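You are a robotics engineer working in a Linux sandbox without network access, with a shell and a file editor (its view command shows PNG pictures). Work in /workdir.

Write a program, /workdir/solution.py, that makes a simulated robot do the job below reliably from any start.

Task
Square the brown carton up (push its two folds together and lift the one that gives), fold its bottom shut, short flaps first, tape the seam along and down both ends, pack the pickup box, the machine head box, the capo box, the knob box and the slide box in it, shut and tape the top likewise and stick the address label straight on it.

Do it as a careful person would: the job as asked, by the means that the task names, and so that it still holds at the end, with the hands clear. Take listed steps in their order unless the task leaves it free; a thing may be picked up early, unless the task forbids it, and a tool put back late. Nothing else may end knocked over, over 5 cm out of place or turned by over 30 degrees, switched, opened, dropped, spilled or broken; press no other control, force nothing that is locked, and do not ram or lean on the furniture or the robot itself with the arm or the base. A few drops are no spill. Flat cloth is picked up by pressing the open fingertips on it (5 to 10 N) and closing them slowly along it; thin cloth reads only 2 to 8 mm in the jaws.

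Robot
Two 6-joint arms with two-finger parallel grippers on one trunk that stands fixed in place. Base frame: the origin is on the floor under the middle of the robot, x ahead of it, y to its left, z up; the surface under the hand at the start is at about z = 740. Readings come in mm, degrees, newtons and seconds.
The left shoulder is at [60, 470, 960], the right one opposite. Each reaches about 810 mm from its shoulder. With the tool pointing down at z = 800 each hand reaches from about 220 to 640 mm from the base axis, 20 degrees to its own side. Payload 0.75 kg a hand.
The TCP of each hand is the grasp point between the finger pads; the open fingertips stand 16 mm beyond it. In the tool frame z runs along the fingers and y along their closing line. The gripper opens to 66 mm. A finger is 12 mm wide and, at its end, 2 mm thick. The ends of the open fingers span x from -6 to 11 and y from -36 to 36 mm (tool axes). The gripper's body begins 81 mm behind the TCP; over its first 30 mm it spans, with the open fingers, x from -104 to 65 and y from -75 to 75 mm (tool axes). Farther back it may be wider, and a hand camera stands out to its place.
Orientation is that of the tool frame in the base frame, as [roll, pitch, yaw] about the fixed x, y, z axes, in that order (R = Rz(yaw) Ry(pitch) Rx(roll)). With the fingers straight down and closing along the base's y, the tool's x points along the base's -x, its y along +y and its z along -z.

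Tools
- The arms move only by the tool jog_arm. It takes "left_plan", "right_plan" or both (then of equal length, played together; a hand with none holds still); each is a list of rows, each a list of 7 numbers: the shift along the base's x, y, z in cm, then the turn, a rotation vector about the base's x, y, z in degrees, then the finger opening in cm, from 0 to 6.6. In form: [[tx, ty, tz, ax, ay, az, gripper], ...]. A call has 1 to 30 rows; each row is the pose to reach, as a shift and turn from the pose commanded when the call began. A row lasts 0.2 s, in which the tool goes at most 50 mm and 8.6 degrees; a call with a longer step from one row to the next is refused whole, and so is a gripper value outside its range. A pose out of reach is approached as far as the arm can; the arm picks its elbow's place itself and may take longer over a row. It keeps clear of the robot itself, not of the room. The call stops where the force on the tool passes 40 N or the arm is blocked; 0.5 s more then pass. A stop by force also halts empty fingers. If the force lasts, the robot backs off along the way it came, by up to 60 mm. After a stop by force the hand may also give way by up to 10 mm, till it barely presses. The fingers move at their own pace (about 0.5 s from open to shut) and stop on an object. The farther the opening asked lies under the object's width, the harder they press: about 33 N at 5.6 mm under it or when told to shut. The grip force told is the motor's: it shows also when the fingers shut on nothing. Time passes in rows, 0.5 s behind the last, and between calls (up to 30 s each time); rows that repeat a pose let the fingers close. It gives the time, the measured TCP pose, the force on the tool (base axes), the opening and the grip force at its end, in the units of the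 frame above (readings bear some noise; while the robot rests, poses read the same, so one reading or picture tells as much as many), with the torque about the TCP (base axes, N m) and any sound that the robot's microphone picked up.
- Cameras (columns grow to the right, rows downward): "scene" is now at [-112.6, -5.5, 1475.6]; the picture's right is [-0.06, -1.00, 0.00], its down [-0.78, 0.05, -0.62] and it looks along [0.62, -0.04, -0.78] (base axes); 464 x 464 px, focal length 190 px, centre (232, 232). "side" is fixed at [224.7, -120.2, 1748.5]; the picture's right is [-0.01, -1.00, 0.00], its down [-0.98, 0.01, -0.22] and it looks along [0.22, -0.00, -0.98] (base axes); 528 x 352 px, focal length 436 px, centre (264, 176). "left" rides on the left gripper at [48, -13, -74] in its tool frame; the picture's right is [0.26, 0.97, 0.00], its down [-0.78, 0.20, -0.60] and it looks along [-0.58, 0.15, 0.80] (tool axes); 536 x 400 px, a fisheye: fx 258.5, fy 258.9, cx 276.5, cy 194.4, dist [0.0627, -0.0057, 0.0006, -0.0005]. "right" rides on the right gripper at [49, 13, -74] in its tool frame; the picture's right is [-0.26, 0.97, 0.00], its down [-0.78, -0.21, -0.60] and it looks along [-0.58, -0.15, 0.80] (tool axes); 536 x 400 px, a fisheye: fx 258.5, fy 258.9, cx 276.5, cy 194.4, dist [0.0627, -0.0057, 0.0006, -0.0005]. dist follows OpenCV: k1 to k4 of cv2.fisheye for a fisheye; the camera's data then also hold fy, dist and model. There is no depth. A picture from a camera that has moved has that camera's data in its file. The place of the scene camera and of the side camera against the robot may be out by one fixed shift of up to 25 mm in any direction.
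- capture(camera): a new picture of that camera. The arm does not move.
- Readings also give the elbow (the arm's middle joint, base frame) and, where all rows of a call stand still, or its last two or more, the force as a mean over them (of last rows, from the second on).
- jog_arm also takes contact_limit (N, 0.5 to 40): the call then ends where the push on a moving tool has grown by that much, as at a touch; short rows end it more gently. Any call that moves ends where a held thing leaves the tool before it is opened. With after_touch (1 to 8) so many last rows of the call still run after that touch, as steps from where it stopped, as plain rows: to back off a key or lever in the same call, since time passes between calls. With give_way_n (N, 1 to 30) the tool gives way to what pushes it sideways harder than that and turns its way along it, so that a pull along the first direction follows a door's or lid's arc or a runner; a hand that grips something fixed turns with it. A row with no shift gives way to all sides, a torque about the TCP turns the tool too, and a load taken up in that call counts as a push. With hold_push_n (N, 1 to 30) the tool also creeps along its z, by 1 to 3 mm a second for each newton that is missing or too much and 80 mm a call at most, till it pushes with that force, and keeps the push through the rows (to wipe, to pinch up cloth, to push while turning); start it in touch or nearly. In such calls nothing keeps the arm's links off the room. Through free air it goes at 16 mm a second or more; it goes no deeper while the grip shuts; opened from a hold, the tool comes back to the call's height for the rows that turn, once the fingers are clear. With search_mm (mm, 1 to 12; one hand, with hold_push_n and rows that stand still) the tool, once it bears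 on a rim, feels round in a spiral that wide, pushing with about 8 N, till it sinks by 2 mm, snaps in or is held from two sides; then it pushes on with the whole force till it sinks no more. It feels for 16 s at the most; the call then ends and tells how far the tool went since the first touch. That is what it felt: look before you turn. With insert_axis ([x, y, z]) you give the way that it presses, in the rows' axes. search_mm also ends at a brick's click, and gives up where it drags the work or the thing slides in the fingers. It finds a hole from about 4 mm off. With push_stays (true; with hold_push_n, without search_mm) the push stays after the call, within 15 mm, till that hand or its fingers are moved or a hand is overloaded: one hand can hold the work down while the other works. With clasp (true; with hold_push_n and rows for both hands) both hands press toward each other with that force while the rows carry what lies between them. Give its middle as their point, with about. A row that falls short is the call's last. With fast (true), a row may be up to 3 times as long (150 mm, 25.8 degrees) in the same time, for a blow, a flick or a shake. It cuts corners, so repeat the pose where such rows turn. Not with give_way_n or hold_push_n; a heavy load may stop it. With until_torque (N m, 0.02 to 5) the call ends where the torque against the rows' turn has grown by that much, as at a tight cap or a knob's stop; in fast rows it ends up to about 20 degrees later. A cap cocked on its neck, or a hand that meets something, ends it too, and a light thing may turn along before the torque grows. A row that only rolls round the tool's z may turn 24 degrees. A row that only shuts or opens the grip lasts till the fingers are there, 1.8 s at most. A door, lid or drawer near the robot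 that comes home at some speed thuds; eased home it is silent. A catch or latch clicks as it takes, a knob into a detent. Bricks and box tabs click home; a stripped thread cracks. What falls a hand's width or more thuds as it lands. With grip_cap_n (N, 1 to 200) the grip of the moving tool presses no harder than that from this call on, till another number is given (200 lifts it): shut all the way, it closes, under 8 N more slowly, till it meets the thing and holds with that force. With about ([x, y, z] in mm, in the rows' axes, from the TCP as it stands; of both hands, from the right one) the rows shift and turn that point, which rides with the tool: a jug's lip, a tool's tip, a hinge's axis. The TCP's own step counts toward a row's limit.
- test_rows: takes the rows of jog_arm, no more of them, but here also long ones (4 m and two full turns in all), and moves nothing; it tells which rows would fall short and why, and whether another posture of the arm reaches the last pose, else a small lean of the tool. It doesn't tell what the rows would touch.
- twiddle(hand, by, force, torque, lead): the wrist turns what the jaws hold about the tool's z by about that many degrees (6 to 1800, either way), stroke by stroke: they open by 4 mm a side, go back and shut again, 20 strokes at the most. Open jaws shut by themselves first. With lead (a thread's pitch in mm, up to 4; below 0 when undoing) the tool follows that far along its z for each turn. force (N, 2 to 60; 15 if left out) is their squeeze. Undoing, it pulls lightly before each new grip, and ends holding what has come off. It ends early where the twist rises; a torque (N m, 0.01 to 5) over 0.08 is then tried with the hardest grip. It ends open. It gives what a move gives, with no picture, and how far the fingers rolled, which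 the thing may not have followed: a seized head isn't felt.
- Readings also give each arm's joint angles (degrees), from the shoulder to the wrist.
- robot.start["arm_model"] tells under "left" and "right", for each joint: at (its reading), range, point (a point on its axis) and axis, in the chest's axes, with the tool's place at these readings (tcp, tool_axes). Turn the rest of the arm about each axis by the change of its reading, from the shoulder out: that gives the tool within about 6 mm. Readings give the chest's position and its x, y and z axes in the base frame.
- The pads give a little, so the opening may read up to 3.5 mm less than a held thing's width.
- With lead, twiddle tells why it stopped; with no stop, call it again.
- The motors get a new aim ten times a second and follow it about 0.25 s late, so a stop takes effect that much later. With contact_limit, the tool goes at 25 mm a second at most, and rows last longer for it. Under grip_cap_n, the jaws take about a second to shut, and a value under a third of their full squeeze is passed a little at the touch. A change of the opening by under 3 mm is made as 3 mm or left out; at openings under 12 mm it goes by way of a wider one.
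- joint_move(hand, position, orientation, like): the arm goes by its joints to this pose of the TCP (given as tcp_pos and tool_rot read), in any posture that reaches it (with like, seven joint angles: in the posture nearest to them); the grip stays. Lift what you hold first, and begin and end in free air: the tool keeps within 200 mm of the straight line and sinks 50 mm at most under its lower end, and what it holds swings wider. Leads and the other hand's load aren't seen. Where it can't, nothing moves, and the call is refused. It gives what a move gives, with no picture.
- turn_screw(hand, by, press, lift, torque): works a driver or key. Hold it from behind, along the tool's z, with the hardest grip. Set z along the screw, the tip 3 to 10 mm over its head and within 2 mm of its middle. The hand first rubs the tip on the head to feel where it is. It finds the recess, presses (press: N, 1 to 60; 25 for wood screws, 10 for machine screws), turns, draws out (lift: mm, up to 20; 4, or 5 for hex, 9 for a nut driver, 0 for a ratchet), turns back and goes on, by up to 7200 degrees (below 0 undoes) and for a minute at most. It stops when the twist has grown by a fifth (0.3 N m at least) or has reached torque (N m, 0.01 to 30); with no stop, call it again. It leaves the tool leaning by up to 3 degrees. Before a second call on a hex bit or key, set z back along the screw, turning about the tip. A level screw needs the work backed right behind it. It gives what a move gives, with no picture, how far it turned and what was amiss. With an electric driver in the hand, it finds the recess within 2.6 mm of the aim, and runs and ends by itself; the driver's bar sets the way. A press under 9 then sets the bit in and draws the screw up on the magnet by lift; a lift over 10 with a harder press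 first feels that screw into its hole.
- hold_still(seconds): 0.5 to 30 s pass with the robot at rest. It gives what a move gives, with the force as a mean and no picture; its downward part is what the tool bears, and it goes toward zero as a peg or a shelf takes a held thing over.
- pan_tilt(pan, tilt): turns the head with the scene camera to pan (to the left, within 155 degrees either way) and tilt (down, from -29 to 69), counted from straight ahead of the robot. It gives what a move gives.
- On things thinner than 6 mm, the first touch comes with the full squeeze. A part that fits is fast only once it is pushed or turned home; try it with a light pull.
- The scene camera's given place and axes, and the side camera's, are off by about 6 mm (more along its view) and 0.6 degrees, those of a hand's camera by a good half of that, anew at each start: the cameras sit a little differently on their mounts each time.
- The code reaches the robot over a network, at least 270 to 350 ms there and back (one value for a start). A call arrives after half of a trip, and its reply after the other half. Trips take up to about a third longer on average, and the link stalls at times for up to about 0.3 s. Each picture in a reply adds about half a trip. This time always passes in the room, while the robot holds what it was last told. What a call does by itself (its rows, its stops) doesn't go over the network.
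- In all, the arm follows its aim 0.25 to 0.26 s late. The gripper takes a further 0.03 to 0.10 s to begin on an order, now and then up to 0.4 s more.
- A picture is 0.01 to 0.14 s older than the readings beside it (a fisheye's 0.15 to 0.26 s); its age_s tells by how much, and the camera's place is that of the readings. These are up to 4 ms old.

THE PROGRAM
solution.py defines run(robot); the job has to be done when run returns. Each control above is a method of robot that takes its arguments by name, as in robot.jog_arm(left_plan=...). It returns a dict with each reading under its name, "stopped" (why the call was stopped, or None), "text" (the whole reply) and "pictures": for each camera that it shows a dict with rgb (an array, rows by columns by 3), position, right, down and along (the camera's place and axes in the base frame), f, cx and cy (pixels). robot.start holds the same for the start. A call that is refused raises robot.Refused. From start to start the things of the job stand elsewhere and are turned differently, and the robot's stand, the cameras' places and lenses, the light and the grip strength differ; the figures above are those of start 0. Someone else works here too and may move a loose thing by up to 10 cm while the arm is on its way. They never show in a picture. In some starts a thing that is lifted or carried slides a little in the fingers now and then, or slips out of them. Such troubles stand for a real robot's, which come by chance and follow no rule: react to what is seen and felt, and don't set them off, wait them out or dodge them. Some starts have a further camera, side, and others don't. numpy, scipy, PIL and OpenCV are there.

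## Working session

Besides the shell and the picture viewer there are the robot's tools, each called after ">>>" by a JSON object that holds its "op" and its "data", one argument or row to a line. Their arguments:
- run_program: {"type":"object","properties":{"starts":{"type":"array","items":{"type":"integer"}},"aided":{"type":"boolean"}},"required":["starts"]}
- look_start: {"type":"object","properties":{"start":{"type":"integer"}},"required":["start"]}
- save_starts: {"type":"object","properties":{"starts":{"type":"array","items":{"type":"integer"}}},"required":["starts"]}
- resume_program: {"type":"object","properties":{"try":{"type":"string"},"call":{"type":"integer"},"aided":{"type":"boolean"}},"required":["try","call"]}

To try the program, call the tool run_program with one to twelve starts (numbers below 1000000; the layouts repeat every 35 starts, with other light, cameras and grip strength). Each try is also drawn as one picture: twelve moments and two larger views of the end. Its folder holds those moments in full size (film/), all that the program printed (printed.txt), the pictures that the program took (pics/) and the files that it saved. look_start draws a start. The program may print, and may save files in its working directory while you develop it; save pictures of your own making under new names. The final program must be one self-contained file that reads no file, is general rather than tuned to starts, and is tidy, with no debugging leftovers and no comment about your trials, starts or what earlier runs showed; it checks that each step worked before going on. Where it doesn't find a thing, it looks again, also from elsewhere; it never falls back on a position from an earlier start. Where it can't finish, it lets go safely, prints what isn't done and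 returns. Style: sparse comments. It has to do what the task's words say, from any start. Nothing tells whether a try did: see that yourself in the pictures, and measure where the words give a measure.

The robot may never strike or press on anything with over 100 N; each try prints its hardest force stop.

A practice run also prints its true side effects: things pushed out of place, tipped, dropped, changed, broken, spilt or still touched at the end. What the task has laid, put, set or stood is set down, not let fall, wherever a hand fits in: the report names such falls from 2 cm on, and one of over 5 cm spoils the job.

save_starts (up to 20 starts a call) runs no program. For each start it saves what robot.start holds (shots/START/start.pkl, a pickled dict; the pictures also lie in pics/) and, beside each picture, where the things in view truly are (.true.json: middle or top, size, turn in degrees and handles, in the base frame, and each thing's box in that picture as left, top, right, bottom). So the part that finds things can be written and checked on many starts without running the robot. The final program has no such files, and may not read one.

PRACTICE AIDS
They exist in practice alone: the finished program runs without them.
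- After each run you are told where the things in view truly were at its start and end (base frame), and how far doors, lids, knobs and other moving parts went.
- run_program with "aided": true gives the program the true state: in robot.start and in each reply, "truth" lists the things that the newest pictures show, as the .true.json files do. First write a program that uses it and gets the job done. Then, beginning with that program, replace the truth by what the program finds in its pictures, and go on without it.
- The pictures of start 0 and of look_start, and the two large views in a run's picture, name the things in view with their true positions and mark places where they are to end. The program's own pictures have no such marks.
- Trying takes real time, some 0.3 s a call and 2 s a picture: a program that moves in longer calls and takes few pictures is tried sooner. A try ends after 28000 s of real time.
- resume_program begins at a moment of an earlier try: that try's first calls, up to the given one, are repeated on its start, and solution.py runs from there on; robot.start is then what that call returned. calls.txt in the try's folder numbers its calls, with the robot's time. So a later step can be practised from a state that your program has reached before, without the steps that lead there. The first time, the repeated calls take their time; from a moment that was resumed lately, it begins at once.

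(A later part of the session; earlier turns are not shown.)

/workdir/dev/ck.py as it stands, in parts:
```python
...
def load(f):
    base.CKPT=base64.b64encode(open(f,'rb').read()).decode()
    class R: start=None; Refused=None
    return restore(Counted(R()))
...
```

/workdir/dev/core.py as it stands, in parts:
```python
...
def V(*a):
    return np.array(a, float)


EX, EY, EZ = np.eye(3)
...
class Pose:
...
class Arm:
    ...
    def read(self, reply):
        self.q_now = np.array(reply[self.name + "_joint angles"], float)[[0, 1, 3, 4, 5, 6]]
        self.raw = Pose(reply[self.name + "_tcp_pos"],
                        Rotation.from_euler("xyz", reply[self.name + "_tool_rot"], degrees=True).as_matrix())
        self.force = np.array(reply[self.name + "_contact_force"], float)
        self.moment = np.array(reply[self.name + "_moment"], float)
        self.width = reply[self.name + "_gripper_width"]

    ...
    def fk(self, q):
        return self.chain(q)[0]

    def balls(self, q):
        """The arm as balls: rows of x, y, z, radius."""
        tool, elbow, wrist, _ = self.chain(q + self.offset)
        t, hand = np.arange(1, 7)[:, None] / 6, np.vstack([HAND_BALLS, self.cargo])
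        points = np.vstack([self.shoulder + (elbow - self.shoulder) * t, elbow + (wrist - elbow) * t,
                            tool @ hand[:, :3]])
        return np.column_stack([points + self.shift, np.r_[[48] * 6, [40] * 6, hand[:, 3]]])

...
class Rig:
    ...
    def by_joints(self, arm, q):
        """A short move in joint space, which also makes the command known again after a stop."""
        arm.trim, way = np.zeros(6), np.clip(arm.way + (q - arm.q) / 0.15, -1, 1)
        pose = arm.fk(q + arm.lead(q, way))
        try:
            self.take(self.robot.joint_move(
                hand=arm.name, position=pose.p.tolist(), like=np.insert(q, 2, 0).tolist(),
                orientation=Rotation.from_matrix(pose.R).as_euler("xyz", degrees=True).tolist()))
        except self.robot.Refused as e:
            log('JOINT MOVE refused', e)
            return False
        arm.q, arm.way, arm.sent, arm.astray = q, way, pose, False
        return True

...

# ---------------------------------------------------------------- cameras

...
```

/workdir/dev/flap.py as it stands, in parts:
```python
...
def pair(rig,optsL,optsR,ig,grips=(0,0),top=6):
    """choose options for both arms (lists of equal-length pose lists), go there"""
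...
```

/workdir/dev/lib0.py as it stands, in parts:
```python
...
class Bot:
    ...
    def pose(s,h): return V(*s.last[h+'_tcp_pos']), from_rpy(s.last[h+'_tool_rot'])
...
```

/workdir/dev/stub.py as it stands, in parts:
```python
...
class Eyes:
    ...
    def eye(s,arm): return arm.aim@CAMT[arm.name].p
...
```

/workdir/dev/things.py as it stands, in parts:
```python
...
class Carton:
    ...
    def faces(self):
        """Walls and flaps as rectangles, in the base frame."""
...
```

>>> {"op": "run_program", "data": {
  "starts": [1,8,13,17,24,26,29],
  "aided": true
}}

```text
start 1: the program ran to its end; ended at 154 s after 59 calls; force stops 0; side effects: none; picture: runs/071_start1/film.png
truly, at the start (base frame, mm): brown carton middle [438.0, -217.0, 742.0], turned -67.0 degrees; pickup box middle [350.0, 136.0, 759.0], turned -89.0 degrees; brown carton inside top [397.0, -234.0, 823.0], turned -67.0 degrees; machine head box middle [455.0, 163.0, 756.0], turned -52.0 degrees; capo box middle [606.0, -79.0, 753.0], turned 22.0 degrees; knob box middle [485.0, 35.0, 754.0], turned 28.0 degrees; slide box middle [379.0, -15.0, 756.0], turned -25.0 degrees; address label middle [604.0, 77.0, 815.0], turned -61.0 degrees; brown carton left bottom flap middle [342.0, -214.0, 748.0], turned to 0.0 degrees (shut 90.0, open 0.0); brown carton front bottom flap middle [354.0, -252.0, 742.0], turned to 0.0 degrees (shut 90.0, open 0.0); brown carton left wall middle [423.0, -180.0, 748.0], turned to 2.0 degrees (shut 90.0, open 0.0); brown carton left top flap middle [504.0, -146.0, 748.0], turned to 0.0 degrees (shut 90.0, open 0.0); brown carton back bottom flap middle [415.0, -400.0, 751.0], turned to 0.0 degrees (shut 90.0, open 0.0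); brown carton front top flap middle [523.0, -182.0, 742.0], turned to 0.0 degrees (shut 90.0, open 0.0); brown carton back wall middle [500.0, -365.0, 751.0], turned to 178.0 degrees (shut 90.0, open 0.0); brown carton back top flap middle [584.0, -330.0, 751.0], turned to 0.0 degrees (shut 90.0, open 0.0)
truly, at the end (base frame, mm): brown carton middle [438.0, -217.0, 742.0], turned -67.0 degrees; pickup box middle [350.0, 136.0, 759.0], turned -89.0 degrees; brown carton inside top [397.0, -234.0, 823.0], turned -67.0 degrees; machine head box middle [455.0, 163.0, 756.0], turned -52.0 degrees; capo box middle [606.0, -79.0, 753.0], turned 22.0 degrees; knob box middle [485.0, 35.0, 754.0], turned 28.0 degrees; slide box middle [379.0, -15.0, 756.0], turned -25.0 degrees; address label middle [604.0, 77.0, 815.0], turned -61.0 degrees; red tape gun middle [561.0, -584.0, 769.0], turned -6.0 degrees; brown carton back bottom flap middle [415.0, -400.0, 751.0], turned to 0.0 degrees (shut 90.0, open 0.0); brown carton back wall middle [500.0, -365.0, 751.0], turned to 178.0 degrees (shut 90.0, open 0.0); label feeder middle [627.0, 89.0, 777.0], turned -61.0 degrees; brown carton back top flap middle [584.0, -330.0, 751.0], turned to 0.0 degrees (shut 90.0, open 0.0); brown carton front bottom flap middle [354.0, -252.0, 742.0], turned to 0.0 degrees (shut 90.0, open 0.0); brown carton left top flap middle [504.0, -146.0, 748.0], turned to 0.0 degrees (shut 90.0, open 0.0); brown carton left wall middle [423.0, -180.0, 748.0], turned to 2.0 degrees (shut 90.0, open 0.0)
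truly, parts that move: brown carton left bottom flap turns from 90 (shut) to 0 (open) degrees: 0 at the start, 0 to 0 on the way, 0 at the end; brown carton front bottom flap turns from 90 (shut) to 0 (open) degrees: 0 at the start, 0 to 0 on the way, 0 at the end; brown carton left wall turns from 90 (shut) to 0 (open) degrees: 2 at the start, 2 to 2 on the way, 2 at the end; brown carton left top flap turns from 90 (shut) to 0 (open) degrees: 0 at the start, 0 to 0 on the way, 0 at the end; brown carton back bottom flap turns from 90 (shut) to 0 (open) degrees: 0 at the start, 0 to 0 on the way, 0 at the end; brown carton front top flap turns from 90 (shut) to 0 (open) degrees: 0 at the start, 0 to 0 on the way, 0 at the end; brown carton back wall turns from 90 (shut) to 0 (open) degrees: 178 at the start, 178 to 178 on the way, 178 at the end; brown carton back top flap turns from 90 (shut) to 0 (open) degrees: 0 at the start, 0 to 0 on the way, 0 at the end

start 8: the program ran to its end; ended at 147 s after 56 calls; force stops 0; side effects: none; picture: runs/071_start8/film.png
truly, at the start (base frame, mm): brown carton middle [431.0, -95.0, 742.0], turned -79.0 degrees; pickup box middle [341.0, 294.0, 759.0], turned -59.0 degrees; brown carton inside top [388.0, -104.0, 823.0], turned -79.0 degrees; machine head box middle [438.0, 252.0, 756.0], turned -81.0 degrees; capo box middle [321.0, 92.0, 753.0], turned 88.0 degrees; knob box middle [442.0, 117.0, 754.0], turned 174.0 degrees; slide box middle [591.0, 120.0, 756.0], turned 82.0 degrees; address label middle [547.0, 245.0, 815.0], turned -81.0 degrees; brown carton left bottom flap middle [338.0, -73.0, 748.0], turned to 0.0 degrees (shut 90.0, open 0.0); brown carton front bottom flap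 middle [342.0, -113.0, 742.0], turned to 0.0 degrees (shut 90.0, open 0.0); brown carton left wall middle [423.0, -56.0, 748.0], turned to 2.0 degrees (shut 90.0, open 0.0); brown carton back bottom flap middle [374.0, -270.0, 751.0], turned to 0.0 degrees (shut 90.0, open 0.0); brown carton left top flap middle [509.0, -39.0, 748.0], turned to 0.0 degrees (shut 90.0, open 0.0); brown carton back wall middle [463.0, -252.0, 751.0], turned to 178.0 degrees (shut 90.0, open 0.0); brown carton front top flap middle [521.0, -77.0, 742.0], turned to 0.0 degrees (shut 90.0, open 0.0); label feeder middle [573.0, 249.0, 777.0], turned -81.0 degrees
truly, at the end (base frame, mm): brown carton middle [431.0, -95.0, 742.0], turned -79.0 degrees; pickup box middle [341.0, 294.0, 759.0], turned -59.0 degrees; brown carton inside top [388.0, -104.0, 823.0], turned -79.0 degrees; machine head box middle [438.0, 252.0, 756.0], turned -81.0 degrees; capo box middle [321.0, 92.0, 753.0], turned 88.0 degrees; knob box middle [442.0, 117.0, 754.0], turned 174.0 degrees; slide box middle [591.0, 120.0, 756.0], turned 82.0 degrees; address label middle [547.0, 245.0, 815.0], turned -81.0 degrees; label feeder middle [573.0, 249.0, 777.0], turned -81.0 degrees; brown carton left wall middle [423.0, -56.0, 748.0], turned to 2.0 degrees (shut 90.0, open 0.0); brown carton left bottom flap middle [338.0, -73.0, 748.0], turned to 0.0 degrees (shut 90.0, open 0.0); brown carton right bottom flap middle [386.0, -309.0, 745.0], turned to -0.0 degrees (shut 90.0, open 0.0); brown carton left top flap middle [509.0, -39.0, 748.0], turned to 0.0 degrees (shut 90.0, open 0.0); brown carton back bottom flap middle [374.0, -270.0, 751.0], turned to 0.0 degrees (shut 90.0, open 0.0); red tape gun middle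 [575.0, -482.0, 769.0], turned -1.0 degrees; brown carton right wall middle [471.0, -291.0, 745.0], turned to 2.0 degrees (shut 90.0, open 0.0)
truly, parts that move: brown carton left bottom flap turns from 90 (shut) to 0 (open) degrees: 0 at the start, 0 to 0 on the way, 0 at the end; brown carton front bottom flap turns from 90 (shut) to 0 (open) degrees: 0 at the start, 0 to 0 on the way, 0 at the end; brown carton left wall turns from 90 (shut) to 0 (open) degrees: 2 at the start, 2 to 2 on the way, 2 at the end; brown carton back bottom flap turns from 90 (shut) to 0 (open) degrees: 0 at the start, 0 to 0 on the way, 0 at the end; brown carton left top flap turns from 90 (shut) to 0 (open) degrees: 0 at the start, 0 to 0 on the way, 0 at the end; brown carton back wall turns from 90 (shut) to 0 (open) degrees: 178 at the start, 178 to 178 on the way, 178 at the end; brown carton front top flap turns from 90 (shut) to 0 (open) degrees: 0 at the start, 0 to 0 on the way, 0 at the end; brown carton right bottom flap turns from 90 (shut) to 0 (open) degrees: -0 at the start, -0 to -0 on the way, -0 at the end

start 13: the program ran to its end; ended at 152 s after 59 calls; force stops 0; side effects: none; picture: runs/071_start13/film.png
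truly, at the start (base frame, mm): pickup box middle [351.0, 77.0, 759.0], turned -50.0 degrees; brown carton inside top [425.0, -235.0, 823.0], turned -80.0 degrees; machine head box middle [483.0, 89.0, 756.0], turned 179.0 degrees; capo box middle [464.0, 222.0, 753.0], turned -45.0 degrees; knob box middle [445.0, -37.0, 754.0], turned 57.0 degrees; slide box middle [669.0, -123.0, 756.0], turned -25.0 degrees; address label middle [609.0, 91.0, 815.0], turned -121.0 degrees; brown carton front bottom flap middle [379.0, -242.0, 742.0], turned to 0.0 degrees (shut 90.0, open 0.0); brown carton left bottom flap middle [376.0, -202.0, 748.0], turned to 0.0 degrees (shut 90.0, open 0.0); brown carton back bottom flap middle [406.0, -400.0, 751.0], turned to 0.0 degrees (shut 90.0, open 0.0); brown carton left wall middle [462.0, -187.0, 748.0], turned to 2.0 degrees (shut 90.0, open 0.0); brown carton back wall middle [496.0, -385.0, 751.0], turned to 178.0 degrees (shut 90.0, open 0.0); brown carton front top flap middle [559.0, -212.0, 742.0], turned to 0.0 degrees (shut 90.0, open 0.0); brown carton left top flap middle [548.0, -173.0, 748.0], turned to 0.0 degrees (shut 90.0, open 0.0); brown carton back top flap middle [586.0, -369.0, 751.0], turned to 0.0 degrees (shut 90.0, open 0.0); red tape gun middle [506.0, -615.0, 769.0], turned -9.0 degrees
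truly, at the end (base frame, mm): brown carton middle [469.0, -227.0, 742.0], turned -80.0 degrees; pickup box middle [351.0, 77.0, 759.0], turned -50.0 degrees; brown carton inside top [425.0, -235.0, 823.0], turned -80.0 degrees; machine head box middle [483.0, 89.0, 756.0], turned 179.0 degrees; capo box middle [464.0, 222.0, 753.0], turned -45.0 degrees; knob box middle [445.0, -37.0, 754.0], turned 57.0 degrees; slide box middle [669.0, -123.0, 756.0], turned -25.0 degrees; address label middle [609.0, 91.0, 815.0], turned -121.0 degrees; red tape gun middle [506.0, -615.0, 769.0], turned -9.0 degrees; brown carton back bottom flap middle [406.0, -400.0, 751.0], turned to 0.0 degrees (shut 90.0, open 0.0); brown carton back wall middle [496.0, -385.0, 751.0], turned to 178.0 degrees (shut 90.0, open 0.0); label feeder middle [631.0, 78.0, 777.0], turned -121.0 degrees; brown carton back top flap middle [586.0, -369.0, 751.0], turned to 0.0 degrees (shut 90.0, open 0.0); brown carton front bottom flap middle [379.0, -242.0, 742.0], turned to 0.0 degrees (shut 90.0, open 0.0)
truly, parts that move: brown carton front bottom flap turns from 90 (shut) to 0 (open) degrees: 0 at the start, 0 to 0 on the way, 0 at the end; brown carton left bottom flap turns from 90 (shut) to 0 (open) degrees: 0 at the start, 0 to 0 on the way, 0 at the end; brown carton back bottom flap turns from 90 (shut) to 0 (open) degrees: 0 at the start, 0 to 0 on the way, 0 at the end; brown carton left wall turns from 90 (shut) to 0 (open) degrees: 2 at the start, 2 to 2 on the way, 2 at the end; brown carton back wall turns from 90 (shut) to 0 (open) degrees: 178 at the start, 178 to 178 on the way, 178 at the end; brown carton front top flap turns from 90 (shut) to 0 (open) degrees: 0 at the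 start, 0 to 0 on the way, 0 at the end; brown carton left top flap turns from 90 (shut) to 0 (open) degrees: 0 at the start, 0 to 0 on the way, 0 at the end; brown carton back top flap turns from 90 (shut) to 0 (open) degrees: 0 at the start, 0 to 0 on the way, 0 at the end

start 17: the program ran to its end; ended at 144 s after 55 calls; force stops 0; side effects: none; picture: runs/071_start17/film.png
truly, at the start (base frame, mm): pickup box middle [326.0, 0.0, 759.0], turned -64.0 degrees; brown carton inside top [415.0, -280.0, 823.0], turned -90.0 degrees; machine head box middle [470.0, 106.0, 756.0], turned 64.0 degrees; capo box middle [370.0, -88.0, 753.0], turned -2.0 degrees; knob box middle [654.0, -163.0, 754.0], turned 76.0 degrees; slide box middle [420.0, -8.0, 756.0], turned -123.0 degrees; address label middle [570.0, 20.0, 815.0], turned -90.0 degrees; brown carton front bottom flap middle [369.0, -280.0, 742.0], turned to 0.0 degrees (shut 90.0, open 0.0); brown carton back bottom flap middle [369.0, -440.0, 751.0], turned to 0.0 degrees (shut 90.0, open 0.0); brown carton left bottom flap middle [373.0, -240.0, 748.0], turned to 0.0 degrees (shut 90.0, open 0.0); brown carton back wall middle [460.0, -440.0, 751.0], turned to 178.0 degrees (shut 90.0, open 0.0); brown carton left wall middle [460.0, -240.0, 748.0], turned to 2.0 degrees (shut 90.0, open 0.0); brown carton front top flap middle [551.0, -280.0, 742.0], turned to 0.0 degrees (shut 90.0, open 0.0); brown carton left top flap middle [547.0, -240.0, 748.0], turned to 0.0 degrees (shut 90.0, open 0.0); brown carton back top flap middle [551.0, -440.0, 751.0], turned to 0.0 degrees (shut 90.0, open 0.0); label feeder middle [596.0, 20.0, 777.0], turned -90.0 degrees
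truly, at the end (base frame, mm): brown carton middle [460.0, -280.0, 742.0], turned -90.0 degrees; pickup box middle [326.0, 0.0, 759.0], turned -64.0 degrees; brown carton inside top [415.0, -280.0, 823.0], turned -90.0 degrees; machine head box middle [470.0, 106.0, 756.0], turned 64.0 degrees; capo box middle [370.0, -88.0, 753.0], turned -2.0 degrees; knob box middle [654.0, -163.0, 754.0], turned 76.0 degrees; slide box middle [420.0, -8.0, 756.0], turned -123.0 degrees; address label middle [570.0, 20.0, 815.0], turned -90.0 degrees; brown carton back bottom flap middle [369.0, -440.0, 751.0], turned to 0.0 degrees (shut 90.0, open 0.0); brown carton back wall middle [460.0, -440.0, 751.0], turned to 178.0 degrees (shut 90.0, open 0.0); label feeder middle [596.0, 20.0, 777.0], turned -90.0 degrees; brown carton right wall middle [460.0, -480.0, 745.0], turned to 2.0 degrees (shut 90.0, open 0.0); brown carton back top flap middle [551.0, -440.0, 751.0], turned to 0.0 degrees (shut 90.0, open 0.0); brown carton right top flap middle [547.0, -480.0, 745.0], turned to -0.0 degrees (shut 90.0, open 0.0); brown carton front bottom flap middle [369.0, -280.0, 742.0], turned to 0.0 degrees (shut 90.0, open 0.0); brown carton left bottom flap middle [373.0, -240.0, 748.0], turned to 0.0 degrees (shut 90.0, open 0.0)
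truly, parts that move: brown carton front bottom flap turns from 90 (shut) to 0 (open) degrees: 0 at the start, 0 to 0 on the way, 0 at the end; brown carton back bottom flap turns from 90 (shut) to 0 (open) degrees: 0 at the start, 0 to 0 on the way, 0 at the end; brown carton left bottom flap turns from 90 (shut) to 0 (open) degrees: 0 at the start, 0 to 0 on the way, 0 at the end; brown carton back wall turns from 90 (shut) to 0 (open) degrees: 178 at the start, 178 to 178 on the way, 178 at the end; brown carton left wall turns from 90 (shut) to 0 (open) degrees: 2 at the start, 2 to 2 on the way, 2 at the end; brown carton front top flap turns from 90 (shut) to 0 (open) degrees: 0 at the start, 0 to 0 on the way, 0 at the end; brown carton left top flap turns from 90 (shut) to 0 (open) degrees: 0 at the start, 0 to 0 on the way, 0 at the end; brown carton back top flap turns from 90 (shut) to 0 (open) degrees: 0 at the start, 0 to 0 on the way, 0 at the end

start 24: the program ran to its end; ended at 124 s after 52 calls; force stops 0; side effects: none; picture: runs/071_start24/film.png
truly, at the start (base frame, mm): brown carton middle [324.0, -131.0, 742.0], turned -1.0 degrees; pickup box middle [342.0, 125.0, 759.0], turned -4.0 degrees; brown carton inside top [323.0, -175.0, 823.0], turned -1.0 degrees; machine head box middle [321.0, 325.0, 756.0], turned 15.0 degrees; capo box middle [459.0, 111.0, 753.0], turned 52.0 degrees; knob box middle [298.0, 219.0, 754.0], turned 63.0 degrees; slide box middle [550.0, 118.0, 756.0], turned 58.0 degrees; address label middle [506.0, 249.0, 815.0], turned -96.0 degrees; label feeder middle [532.0, 246.0, 777.0], turned -96.0 degrees; brown carton left top flap middle [284.0, -43.0, 748.0], turned to 0.0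 degrees (shut 90.0, open 0.0); brown carton left wall middle [283.0, -130.0, 748.0], turned to 2.0 degrees (shut 90.0, open 0.0); brown carton front top flap middle [324.0, -40.0, 742.0], turned to 0.0 degrees (shut 90.0, open 0.0); brown carton left bottom flap middle [283.0, -218.0, 748.0], turned to 0.0 degrees (shut 90.0, open 0.0); brown carton front bottom flap middle [323.0, -222.0, 742.0], turned to 0.0 degrees (shut 90.0, open 0.0); brown carton back top flap middle [484.0, -41.0, 751.0], turned to 0.0 degrees (shut 90.0, open 0.0); brown carton back wall middle [483.0, -132.0, 751.0], turned to 178.0 degrees (shut 90.0, open 0.0)
truly, at the end (base frame, mm): pickup box middle [342.0, 125.0, 759.0], turned -4.0 degrees; brown carton inside top [323.0, -175.0, 823.0], turned -1.0 degrees; machine head box middle [321.0, 325.0, 756.0], turned 15.0 degrees; capo box middle [459.0, 111.0, 753.0], turned 52.0 degrees; knob box middle [298.0, 219.0, 754.0], turned 63.0 degrees; slide box middle [550.0, 118.0, 756.0], turned 58.0 degrees; address label middle [506.0, 249.0, 815.0], turned -96.0 degrees; red tape gun middle [433.0, -500.0, 769.0], turned 33.0 degrees; label feeder middle [532.0, 246.0, 777.0], turned -96.0 degrees; brown carton front top flap middle [324.0, -40.0, 742.0], turned to 0.0 degrees (shut 90.0, open 0.0); brown carton left top flap middle [284.0, -43.0, 748.0], turned to 0.0 degrees (shut 90.0, open 0.0); brown carton back top flap middle [484.0, -41.0, 751.0], turned to 0.0 degrees (shut 90.0, open 0.0); brown carton left wall middle [283.0, -130.0, 748.0], turned to 2.0 degrees (shut 90.0, open 0.0); brown carton front bottom flap middle [323.0, -222.0, 742.0], turned to 0.0 degrees (shut 90.0, open 0.0); brown carton back wall middle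 [483.0, -132.0, 751.0], turned to 178.0 degrees (shut 90.0, open 0.0); brown carton left bottom flap middle [283.0, -218.0, 748.0], turned to 0.0 degrees (shut 90.0, open 0.0)
truly, parts that move: brown carton left top flap turns from 90 (shut) to 0 (open) degrees: 0 at the start, 0 to 0 on the way, 0 at the end; brown carton left wall turns from 90 (shut) to 0 (open) degrees: 2 at the start, 2 to 2 on the way, 2 at the end; brown carton front top flap turns from 90 (shut) to 0 (open) degrees: 0 at the start, 0 to 0 on the way, 0 at the end; brown carton left bottom flap turns from 90 (shut) to 0 (open) degrees: 0 at the start, 0 to 0 on the way, 0 at the end; brown carton front bottom flap turns from 90 (shut) to 0 (open) degrees: 0 at the start, 0 to 0 on the way, 0 at the end; brown carton back top flap turns from 90 (shut) to 0 (open) degrees: 0 at the start, 0 to 0 on the way, 0 at the end; brown carton back wall turns from 90 (shut) to 0 (open) degrees: 178 at the start, 178 to 178 on the way, 178 at the end; brown carton right top flap turns from 90 (shut) to 0 (open) degrees: -0 at the start, -0 to -0 on the way, -0 at the end

start 26: the program ran to its end; ended at 147 s after 56 calls; force stops 0; side effects: none; picture: runs/071_start26/film.png
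truly, at the start (base frame, mm): pickup box middle [303.0, 52.0, 759.0], turned -8.0 degrees; brown carton inside top [365.0, -330.0, 823.0], turned -90.0 degrees; machine head box middle [420.0, -19.0, 756.0], turned -99.0 degrees; capo box middle [320.0, -138.0, 753.0], turned -2.0 degrees; knob box middle [470.0, -165.0, 754.0], turned -99.0 degrees; slide box middle [635.0, -149.0, 756.0], turned 179.0 degrees; address label middle [520.0, -30.0, 815.0], turned -90.0 degrees; machine head middle [354.0, 538.0, 765.0], turned 0.0 degrees; machine head middle [354.0, 643.0, 765.0], turned 0.0 degrees; machine head middle [298.0, 538.0, 765.0], turned 0.0 degrees; machine head middle [298.0, 643.0, 765.0], turned 0.0 degrees; brown carton left bottom flap middle [323.0, -290.0, 748.0], turned to 0.0 degrees (shut 90.0, open 0.0); brown carton front bottom flap middle [319.0, -330.0, 742.0], turned to 0.0 degrees (shut 90.0, open 0.0); brown carton left wall middle [410.0, -290.0, 748.0], turned to 2.0 degrees (shut 90.0, open 0.0); bass neck middle [568.0, 518.0, 752.0], turned -90.0 degrees; brown carton back bottom flap middle [319.0, -490.0, 751.0], turned to 0.0 degrees (shut 90.0, open 0.0)
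truly, at the end (base frame, mm): pickup box middle [303.0, 52.0, 759.0], turned -8.0 degrees; brown carton inside top [365.0, -330.0, 823.0], turned -90.0 degrees; machine head box middle [420.0, -19.0, 756.0], turned -99.0 degrees; capo box middle [320.0, -138.0, 753.0], turned -2.0 degrees; knob box middle [470.0, -165.0, 754.0], turned -99.0 degrees; slide box middle [635.0, -149.0, 756.0], turned 179.0 degrees; address label middle [520.0, -30.0, 815.0], turned -90.0 degrees; brown carton back bottom flap middle [319.0, -490.0, 751.0], turned to 0.0 degrees (shut 90.0, open 0.0); brown carton back wall middle [410.0, -490.0, 751.0], turned to 178.0 degrees (shut 90.0, open 0.0); brown carton front bottom flap middle [319.0, -330.0, 742.0], turned to 0.0 degrees (shut 90.0, open 0.0); brown carton back top flap middle [501.0, -490.0, 751.0], turned to 0.0 degrees (shut 90.0, open 0.0); label feeder middle [546.0, -30.0, 777.0], turned -90.0 degrees; brown carton left bottom flap middle [323.0, -290.0, 748.0], turned to 0.0 degrees (shut 90.0, open 0.0); brown carton left wall middle [410.0, -290.0, 748.0], turned to 2.0 degrees (shut 90.0, open 0.0); brown carton front top flap middle [501.0, -330.0, 742.0], turned to 0.0 degrees (shut 90.0, open 0.0); brown carton left top flap middle [497.0, -290.0, 748.0], turned to 0.0 degrees (shut 90.0, open 0.0)
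truly, parts that move: brown carton left bottom flap turns from 90 (shut) to 0 (open) degrees: 0 at the start, 0 to 0 on the way, 0 at the end; brown carton front bottom flap turns from 90 (shut) to 0 (open) degrees: 0 at the start, 0 to 0 on the way, 0 at the end; brown carton left wall turns from 90 (shut) to 0 (open) degrees: 2 at the start, 2 to 2 on the way, 2 at the end; brown carton back bottom flap turns from 90 (shut) to 0 (open) degrees: 0 at the start, 0 to 0 on the way, 0 at the end; brown carton back wall turns from 90 (shut) to 0 (open) degrees: 178 at the start, 178 to 178 on the way, 178 at the end; brown carton left top flap turns from 90 (shut) to 0 (open) degrees: 0 at the start, 0 to 0 on the way, 0 at the end; brown carton front top flap turns from 90 (shut) to 0 (open) degrees: 0 at the start, 0 to 0 on the way, 0 at the end; brown carton back top flap turns from 90 (shut) to 0 (open) degrees: 0 at the start, 0 to 0 on the way, 0 at the end

start 29: the program ran to its end; ended at 145 s after 53 calls; force stops 0; side effects: none; picture: runs/071_start29/film.png
truly, at the start (base frame, mm): brown carton middle [372.0, -229.0, 742.0], turned -76.0 degrees; pickup box middle [419.0, 50.0, 759.0], turned -9.0 degrees; brown carton inside top [329.0, -240.0, 823.0], turned -76.0 degrees; machine head box middle [537.0, 5.0, 756.0], turned -174.0 degrees; capo box middle [321.0, 32.0, 753.0], turned -110.0 degrees; knob box middle [311.0, 187.0, 754.0], turned -112.0 degrees; slide box middle [544.0, -121.0, 756.0], turned 9.0 degrees; address label middle [528.0, 129.0, 815.0], turned -84.0 degrees; brown carton left wall middle [363.0, -190.0, 748.0], turned to 2.0 degrees (shut 90.0, open 0.0); brown carton front top flap middle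 [461.0, -207.0, 742.0], turned to 0.0 degrees (shut 90.0, open 0.0); brown carton left top flap middle [447.0, -169.0, 748.0], turned to 0.0 degrees (shut 90.0, open 0.0); brown carton back wall middle [411.0, -384.0, 751.0], turned to 178.0 degrees (shut 90.0, open 0.0); brown carton back top flap middle [500.0, -362.0, 751.0], turned to 0.0 degrees (shut 90.0, open 0.0); brown carton front bottom flap middle [284.0, -251.0, 742.0], turned to 0.0 degrees (shut 90.0, open 0.0); brown carton left bottom flap middle [278.0, -211.0, 748.0], turned to 0.0 degrees (shut 90.0, open 0.0); brown carton back bottom flap middle [323.0, -406.0, 751.0], turned to 0.0 degrees (shut 90.0, open 0.0)
truly, at the end (base frame, mm): brown carton middle [372.0, -229.0, 742.0], turned -76.0 degrees; pickup box middle [419.0, 50.0, 759.0], turned -9.0 degrees; brown carton inside top [329.0, -240.0, 823.0], turned -76.0 degrees; machine head box middle [537.0, 5.0, 756.0], turned -174.0 degrees; capo box middle [321.0, 32.0, 753.0], turned -110.0 degrees; knob box middle [311.0, 187.0, 754.0], turned -112.0 degrees; slide box middle [544.0, -121.0, 756.0], turned 9.0 degrees; address label middle [528.0, 129.0, 815.0], turned -84.0 degrees; brown carton back bottom flap middle [323.0, -406.0, 751.0], turned to 0.0 degrees (shut 90.0, open 0.0); brown carton right bottom flap middle [336.0, -444.0, 745.0], turned to -0.0 degrees (shut 90.0, open 0.0); label feeder middle [554.0, 132.0, 777.0], turned -84.0 degrees; brown carton back wall middle [411.0, -384.0, 751.0], turned to 178.0 degrees (shut 90.0, open 0.0); brown carton right wall middle [421.0, -423.0, 745.0], turned to 2.0 degrees (shut 90.0, open 0.0); red tape gun middle [454.0, -631.0, 769.0], turned 9.0 degrees; brown carton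 right top flap middle [506.0, -402.0, 745.0], turned to -0.0 degrees (shut 90.0, open 0.0); brown carton back top flap middle [500.0, -362.0, 751.0], turned to 0.0 degrees (shut 90.0, open 0.0)
truly, parts that move: brown carton left wall turns from 90 (shut) to 0 (open) degrees: 2 at the start, 2 to 2 on the way, 2 at the end; brown carton front top flap turns from 90 (shut) to 0 (open) degrees: 0 at the start, 0 to 0 on the way, 0 at the end; brown carton left top flap turns from 90 (shut) to 0 (open) degrees: 0 at the start, 0 to 0 on the way, 0 at the end; brown carton back wall turns from 90 (shut) to 0 (open) degrees: 178 at the start, 178 to 178 on the way, 178 at the end; brown carton back top flap turns from 90 (shut) to 0 (open) degrees: 0 at the start, 0 to 0 on the way, 0 at the end; brown carton front bottom flap turns from 90 (shut) to 0 (open) degrees: 0 at the start, 0 to 0 on the way, 0 at the end; brown carton left bottom flap turns from 90 (shut) to 0 (open) degrees: 0 at the start, 0 to 0 on the way, 0 at the end; brown carton back bottom flap turns from 90 (shut) to 0 (open) degrees: 0 at the start, 0 to 0 on the way, 0 at the end
```

```bash
cd /workdir/dev; python3 - <<'E'
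s=open('core.py').read(); a=s.index('# ---------------------------------------------------------------- cameras')
open('core.py','w').write(s[:a].rstrip()+'\n')
E
cat > sight.py <<'E'


# ---------------------------------------------------------------- pictures

BARE, BROWN, ORANGE, RED, YELLOW, BLUE, GREEN, PALE, DARK, HIDDEN = range(10)
# Chroma against the table's green: red minus green, yellow minus blue.
HUES = np.array([(BARE, 0, 0), (BROWN, .15, .13), (BROWN, .17, .2), (ORANGE, .23, .3), (ORANGE, .28, .4), (RED, .25, .12),
                 (RED, .42, .23), (YELLOW, .1, .24), (YELLOW, .16, .4), (BLUE, -.02, -.16), (GREEN, -.11, .01),
                 (PALE, .07, .02), (PALE, .055, -.06)], np.float32)
FINGER = np.array([(-9, -3, 19), (-9, 6, 19), (-22, 34, -38), (-22, 44, -62), (26, 44, -62), (26, -3, -62), (14, -3, 19)], float)


def votes(own, behind=(BARE,)):
    """For each kind of pixel: 1 where it shows a thing, -1 where it shows what can only lie behind it."""
    table = np.zeros(10, np.float32)
    table[list(own)], table[list(behind)] = 1, -1
    return table


def table_tint(rgb):
    pixels = rgb[::2, ::2].reshape(-1, 3) + 4.0
    r, g, b = pixels.T
    return np.median(pixels[(r < 0.95 * g) & (b < 0.88 * g) & (r > 0.7 * g) & (g > 60)], axis=0)


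def sample(image, pixels, how=cv2.INTER_NEAREST):
    spots = pixels.reshape(len(pixels), -1, 2).astype(np.float32)
    return cv2.remap(image, spots, None, how).reshape(pixels.shape[:-1] + image.shape[2:])


def edge_points(faces, count=6):
    """Points round each face, and the directions of the edges that they lie on."""
    along = (np.roll(faces, -1, 1) - faces)[:, :, None] / count + np.zeros((count, 1))
    return (faces[:, :, None] + along * (np.arange(count)[:, None] + 0.5)).reshape(-1, 3), along.reshape(-1, 3)


class View:
    """A picture, its pixels sorted by colour, with its camera."""

    def __init__(self, name, picture, tint):
        self.name = name
        u, _, vt = np.linalg.svd(np.stack([picture["right"], picture["down"], picture["along"]], 1))
        self.given = self.pose = Pose(picture["position"], u @ vt)
        self.f, self.c = V(picture["f"], picture.get("fy", picture["f"])), V(picture["cx"], picture["cy"]) - 0.5
        self.k = np.array(picture["dist"], float) if picture.get("model") == "fisheye" else None
        self.colour = ((picture["rgb"] + 4.0) / tint).astype(np.float32)
        r, g, b = cv2.split(cv2.GaussianBlur(self.colour, (0, 0), 0.7))
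        light = r + g + b
        hue = np.dstack([(r - g) / light, (r + g - 2 * b) / light / 1.732])
        nearest = np.argmin([((hue - known) ** 2).sum(2) for known in HUES[:, 1:]], axis=0)
        self.kind = HUES[nearest, 0].astype(np.uint8)
        self.kind[(self.kind == PALE) & (light < 3) | (light < 1.0)] = DARK

    def bulge(self, t):
        t2 = t * t
        return 1 + t2 * (self.k[0] + t2 * (self.k[1] + t2 * (self.k[2] + t2 * self.k[3])))

    def project(self, points):
        X = (np.asarray(points, float) - self.pose.p) @ self.pose.R
        if self.k is None:
            return X[..., :2] / np.maximum(X[..., 2:], 30) * self.f + self.c
        r = np.maximum(np.hypot(X[..., 0], X[..., 1]), 1e-9)
        t = np.arctan2(r, X[..., 2])
        return X[..., :2] * (t * self.bulge(np.minimum(t, 1.6)) / r)[..., None] * self.f + self.c

    def zoom(self, points):
        """Pixels to the millimetre."""
        return self.f[0] / np.linalg.norm(points - self.pose.p, axis=-1)

    def hide(self, balls, outlines=()):
        """Mark the dark pixels that may show the robot itself."""
        mask = np.zeros_like(self.kind)
        for ball, pixel in zip(balls, self.project(balls[:, :3])):
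            if (ball[:3] - self.pose.p) @ self.pose.R[:, 2] > ball[3]:
                cv2.circle(mask, tuple(pixel.astype(int).tolist()), int((ball[3] + 18) * self.zoom(ball[:3]) * 1.15), 1, -1)
        for outline in outlines:
            cv2.fillPoly(mask, [cv2.convexHull(self.project(edge_points(outline[None])[0]).astype(np.int32))], 1)
        self.kind[(mask > 0) & (self.kind == DARK)] = HIDDEN

    def shadow(self, faces, scale=1):
        """The pixels that some faces cover."""
        mask = np.zeros(np.multiply(self.kind.shape, scale), np.uint8)
        points, along = edge_points(faces)
        corners = (self.project(points - along / 2) + 0.5) * scale - 0.5
        for polygon in np.round(corners * 16).astype(np.int32).reshape(len(faces), -1, 2):
            cv2.fillPoly(mask, [polygon], 1, shift=4)
        return mask

    def cover(self, faces, vote):
        """The area by which a shape covers more of its colour than of the background."""
        return vote[self.kind[self.shadow(faces) > 0]].sum() / self.zoom(faces.mean((0, 1))) ** 2

    def edges(self, faces, vote, reach):
        """Pair the points on a shape's outline with the edges seen near them.
        Gives their numbers, normals, edge pixels and weights, and the weight of those that the picture belies."""
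        points, along = edge_points(faces)
        pixels = self.project(points)
        within = np.all((pixels > 4) & (pixels < V(*self.kind.shape[::-1]) - 5), axis=1)
        if not within.any():
            return None
        step = (self.project(points + along * 0.01) - pixels) * 100
        length = np.linalg.norm(step, axis=1) + 1e-9
        normal = step[:, ::-1] * V(1, -1) / length[:, None]
        beside = sample(self.shadow(faces, 3), (pixels[:, None] + normal[:, None] * V(-0.8, 0.8)[:, None]) * 3 + 1)
        index = np.flatnonzero(within & (beside[:, 0] != beside[:, 1]))
        if not len(index):
            return None
        pixels, normal = pixels[index], normal[index] * np.where(beside[index, :1], 1, -1)
        weight = np.minimum(length[index] / 10, 1.5)
        line = lambda t: pixels[:, None] + normal[:, None] * t[..., None]
        seen = sample(vote[self.kind], line(np.arange(-reach - 4, reach + 5)))
        runs = np.lib.stride_tricks.sliding_window_view(seen, 4, axis=1).mean(2)
        inner, outer = runs[:, :-5], runs[:, 5:]
        merit = np.where((inner > 0.45) & (outer < -0.7), inner - outer - np.abs(np.arange(-reach, reach + 1)) * 0.03, -9)
        found, at = merit.max(1) > -9, merit.argmax(1) - reach
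        belied = ~found & ((inner[:, reach] < -0.7) | (outer[:, reach] > 0.7))
        colours = sample(self.colour, line(at[:, None] + np.arange(-2.5, 3)), cv2.INTER_LINEAR)
        colours -= colours[:, -1:]
        share = np.clip((colours * colours[:, :1]).sum(2) / ((colours[:, :1] ** 2).sum(2) + 1e-6), 0, 1)
        edge = line((at - 3 + share.sum(1))[:, None])[:, 0]
        return index[found], normal[found], edge[found], weight[found], weight[belied].sum()


def fit(model, spread, views, reaches=(16, 9, 5, 3, 3), start=None):
    """Match shapes to their outlines in some views. model(x) gives the shapes as (faces, votes) and may move the views;
    spread is how far each x is likely to be from zero. Gives x and the weights of the outline that is met and missed."""
    x = np.zeros(len(spread)) if start is None else start / spread
    for reach in reaches:
        shapes, pairs, missed = model(x * spread), [], 0.0
        firsts = np.cumsum([0] + [faces.size * 2 for faces, _ in shapes])
        for view in views:
            found = [(first, view.edges(*shape, reach)) for first, shape in zip(firsts, shapes)]
            found = [(first + edges[0], *edges[1:]) for first, edges in found if edges]
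            if found:
                missed += sum(edges[4] for edges in found)
                pairs.append((view, *(np.concatenate(column) for column in list(zip(*found))[:4])))
        if not pairs:
            return x * spread, 0.0, 0.0

        def gaps(x):
            points = np.vstack([edge_points(faces)[0] for faces, _ in model(x * spread)])
            return np.concatenate([((view.project(points[index]) - edge) * normal).sum(1) for view, index, normal, edge, _ in pairs])

        gap, weight = gaps(x), np.concatenate([pair[4] for pair in pairs])
        slope = np.column_stack([(gaps(x + nudge) - gap) * 1e3 for nudge in np.eye(len(x)) * 1e-3])
        step = np.zeros(len(x))
        for soft in (reach / 1.5, reach / 3, reach / 4):
            heavy = slope.T * weight / (1 + ((gap + slope @ step) / soft) ** 2)
            step = -np.linalg.solve(heavy @ slope + np.eye(len(x)), heavy @ gap + x)
        x = x + step
    near = np.abs(gap + slope @ step) < 1.8
    model(x * spread)
    return x * spread, weight[near].sum(), missed + weight[~near].sum()
E
cat > off.py <<'E'
# offline helpers
import glob,pickle,json
from PIL import Image
import os
D=os.path.dirname(os.path.abspath(__file__)) if '__file__' in globals() else '/workdir/dev'
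for f in ('core','aid','things','sight'): exec(open(f'/workdir/dev/{f}.py').read())
PAL=np.array([(90,140,90),(170,120,60),(255,140,0),(255,0,0),(255,255,0),(0,80,255),(0,255,0),(255,255,255),(0,0,0),(90,0,110)],np.uint8)
def survey(n): return pickle.load(open(sorted(glob.glob(f'/workdir/runs/*_start{n}/survey.pkl'))[-1],'rb'))
def save(ims,cols,scale=1,out='/workdir/v/a.png'):
    h=max(i.shape[0] for i in ims); w=max(i.shape[1] for i in ims); W=np.zeros((h*((len(ims)+cols-1)//cols),w*cols,3),np.uint8)
    for j,i in enumerate(ims): W[j//cols*h:j//cols*h+i.shape[0],j%cols*w:j%cols*w+i.shape[1]]=i
    Image.fromarray(cv2.resize(W,None,fx=scale,fy=scale,interpolation=cv2.INTER_AREA if scale<1 else cv2.INTER_LINEAR)).save(out)
E
cat > v1.py <<'E'
exec(open('/workdir/dev/off.py').read())
ims=[]
for n,ks in ((17,(0,5,15)),(8,(0,9,21))):
    start,shots=survey(n); arms=[Arm(h,start) for h in('left','right')]
    for k in ks:
        name,pic,qs,ws,_=shots[k]; t0=time.time(); v=View(name,pic,table_tint(start['pictures'][name]['rgb'])); dt=time.time()-t0
        B=np.vstack([a.balls(q)[:11 if a.name==name else None] for a,q in zip(arms,qs)])
        O=[a.fk(q)@((FINGER+EY*w/2)*V(1,s,1)) for a,q,w in zip(arms,qs,ws) if a.name==name for s in(1,-1)]
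        v.hide(B,O); ims+=[pic['rgb'][:400],PAL[v.kind][:400]]
print(dt); save(ims,4,0.72)
E
python3 v1.py
```

```text
0.052817344665527344
```

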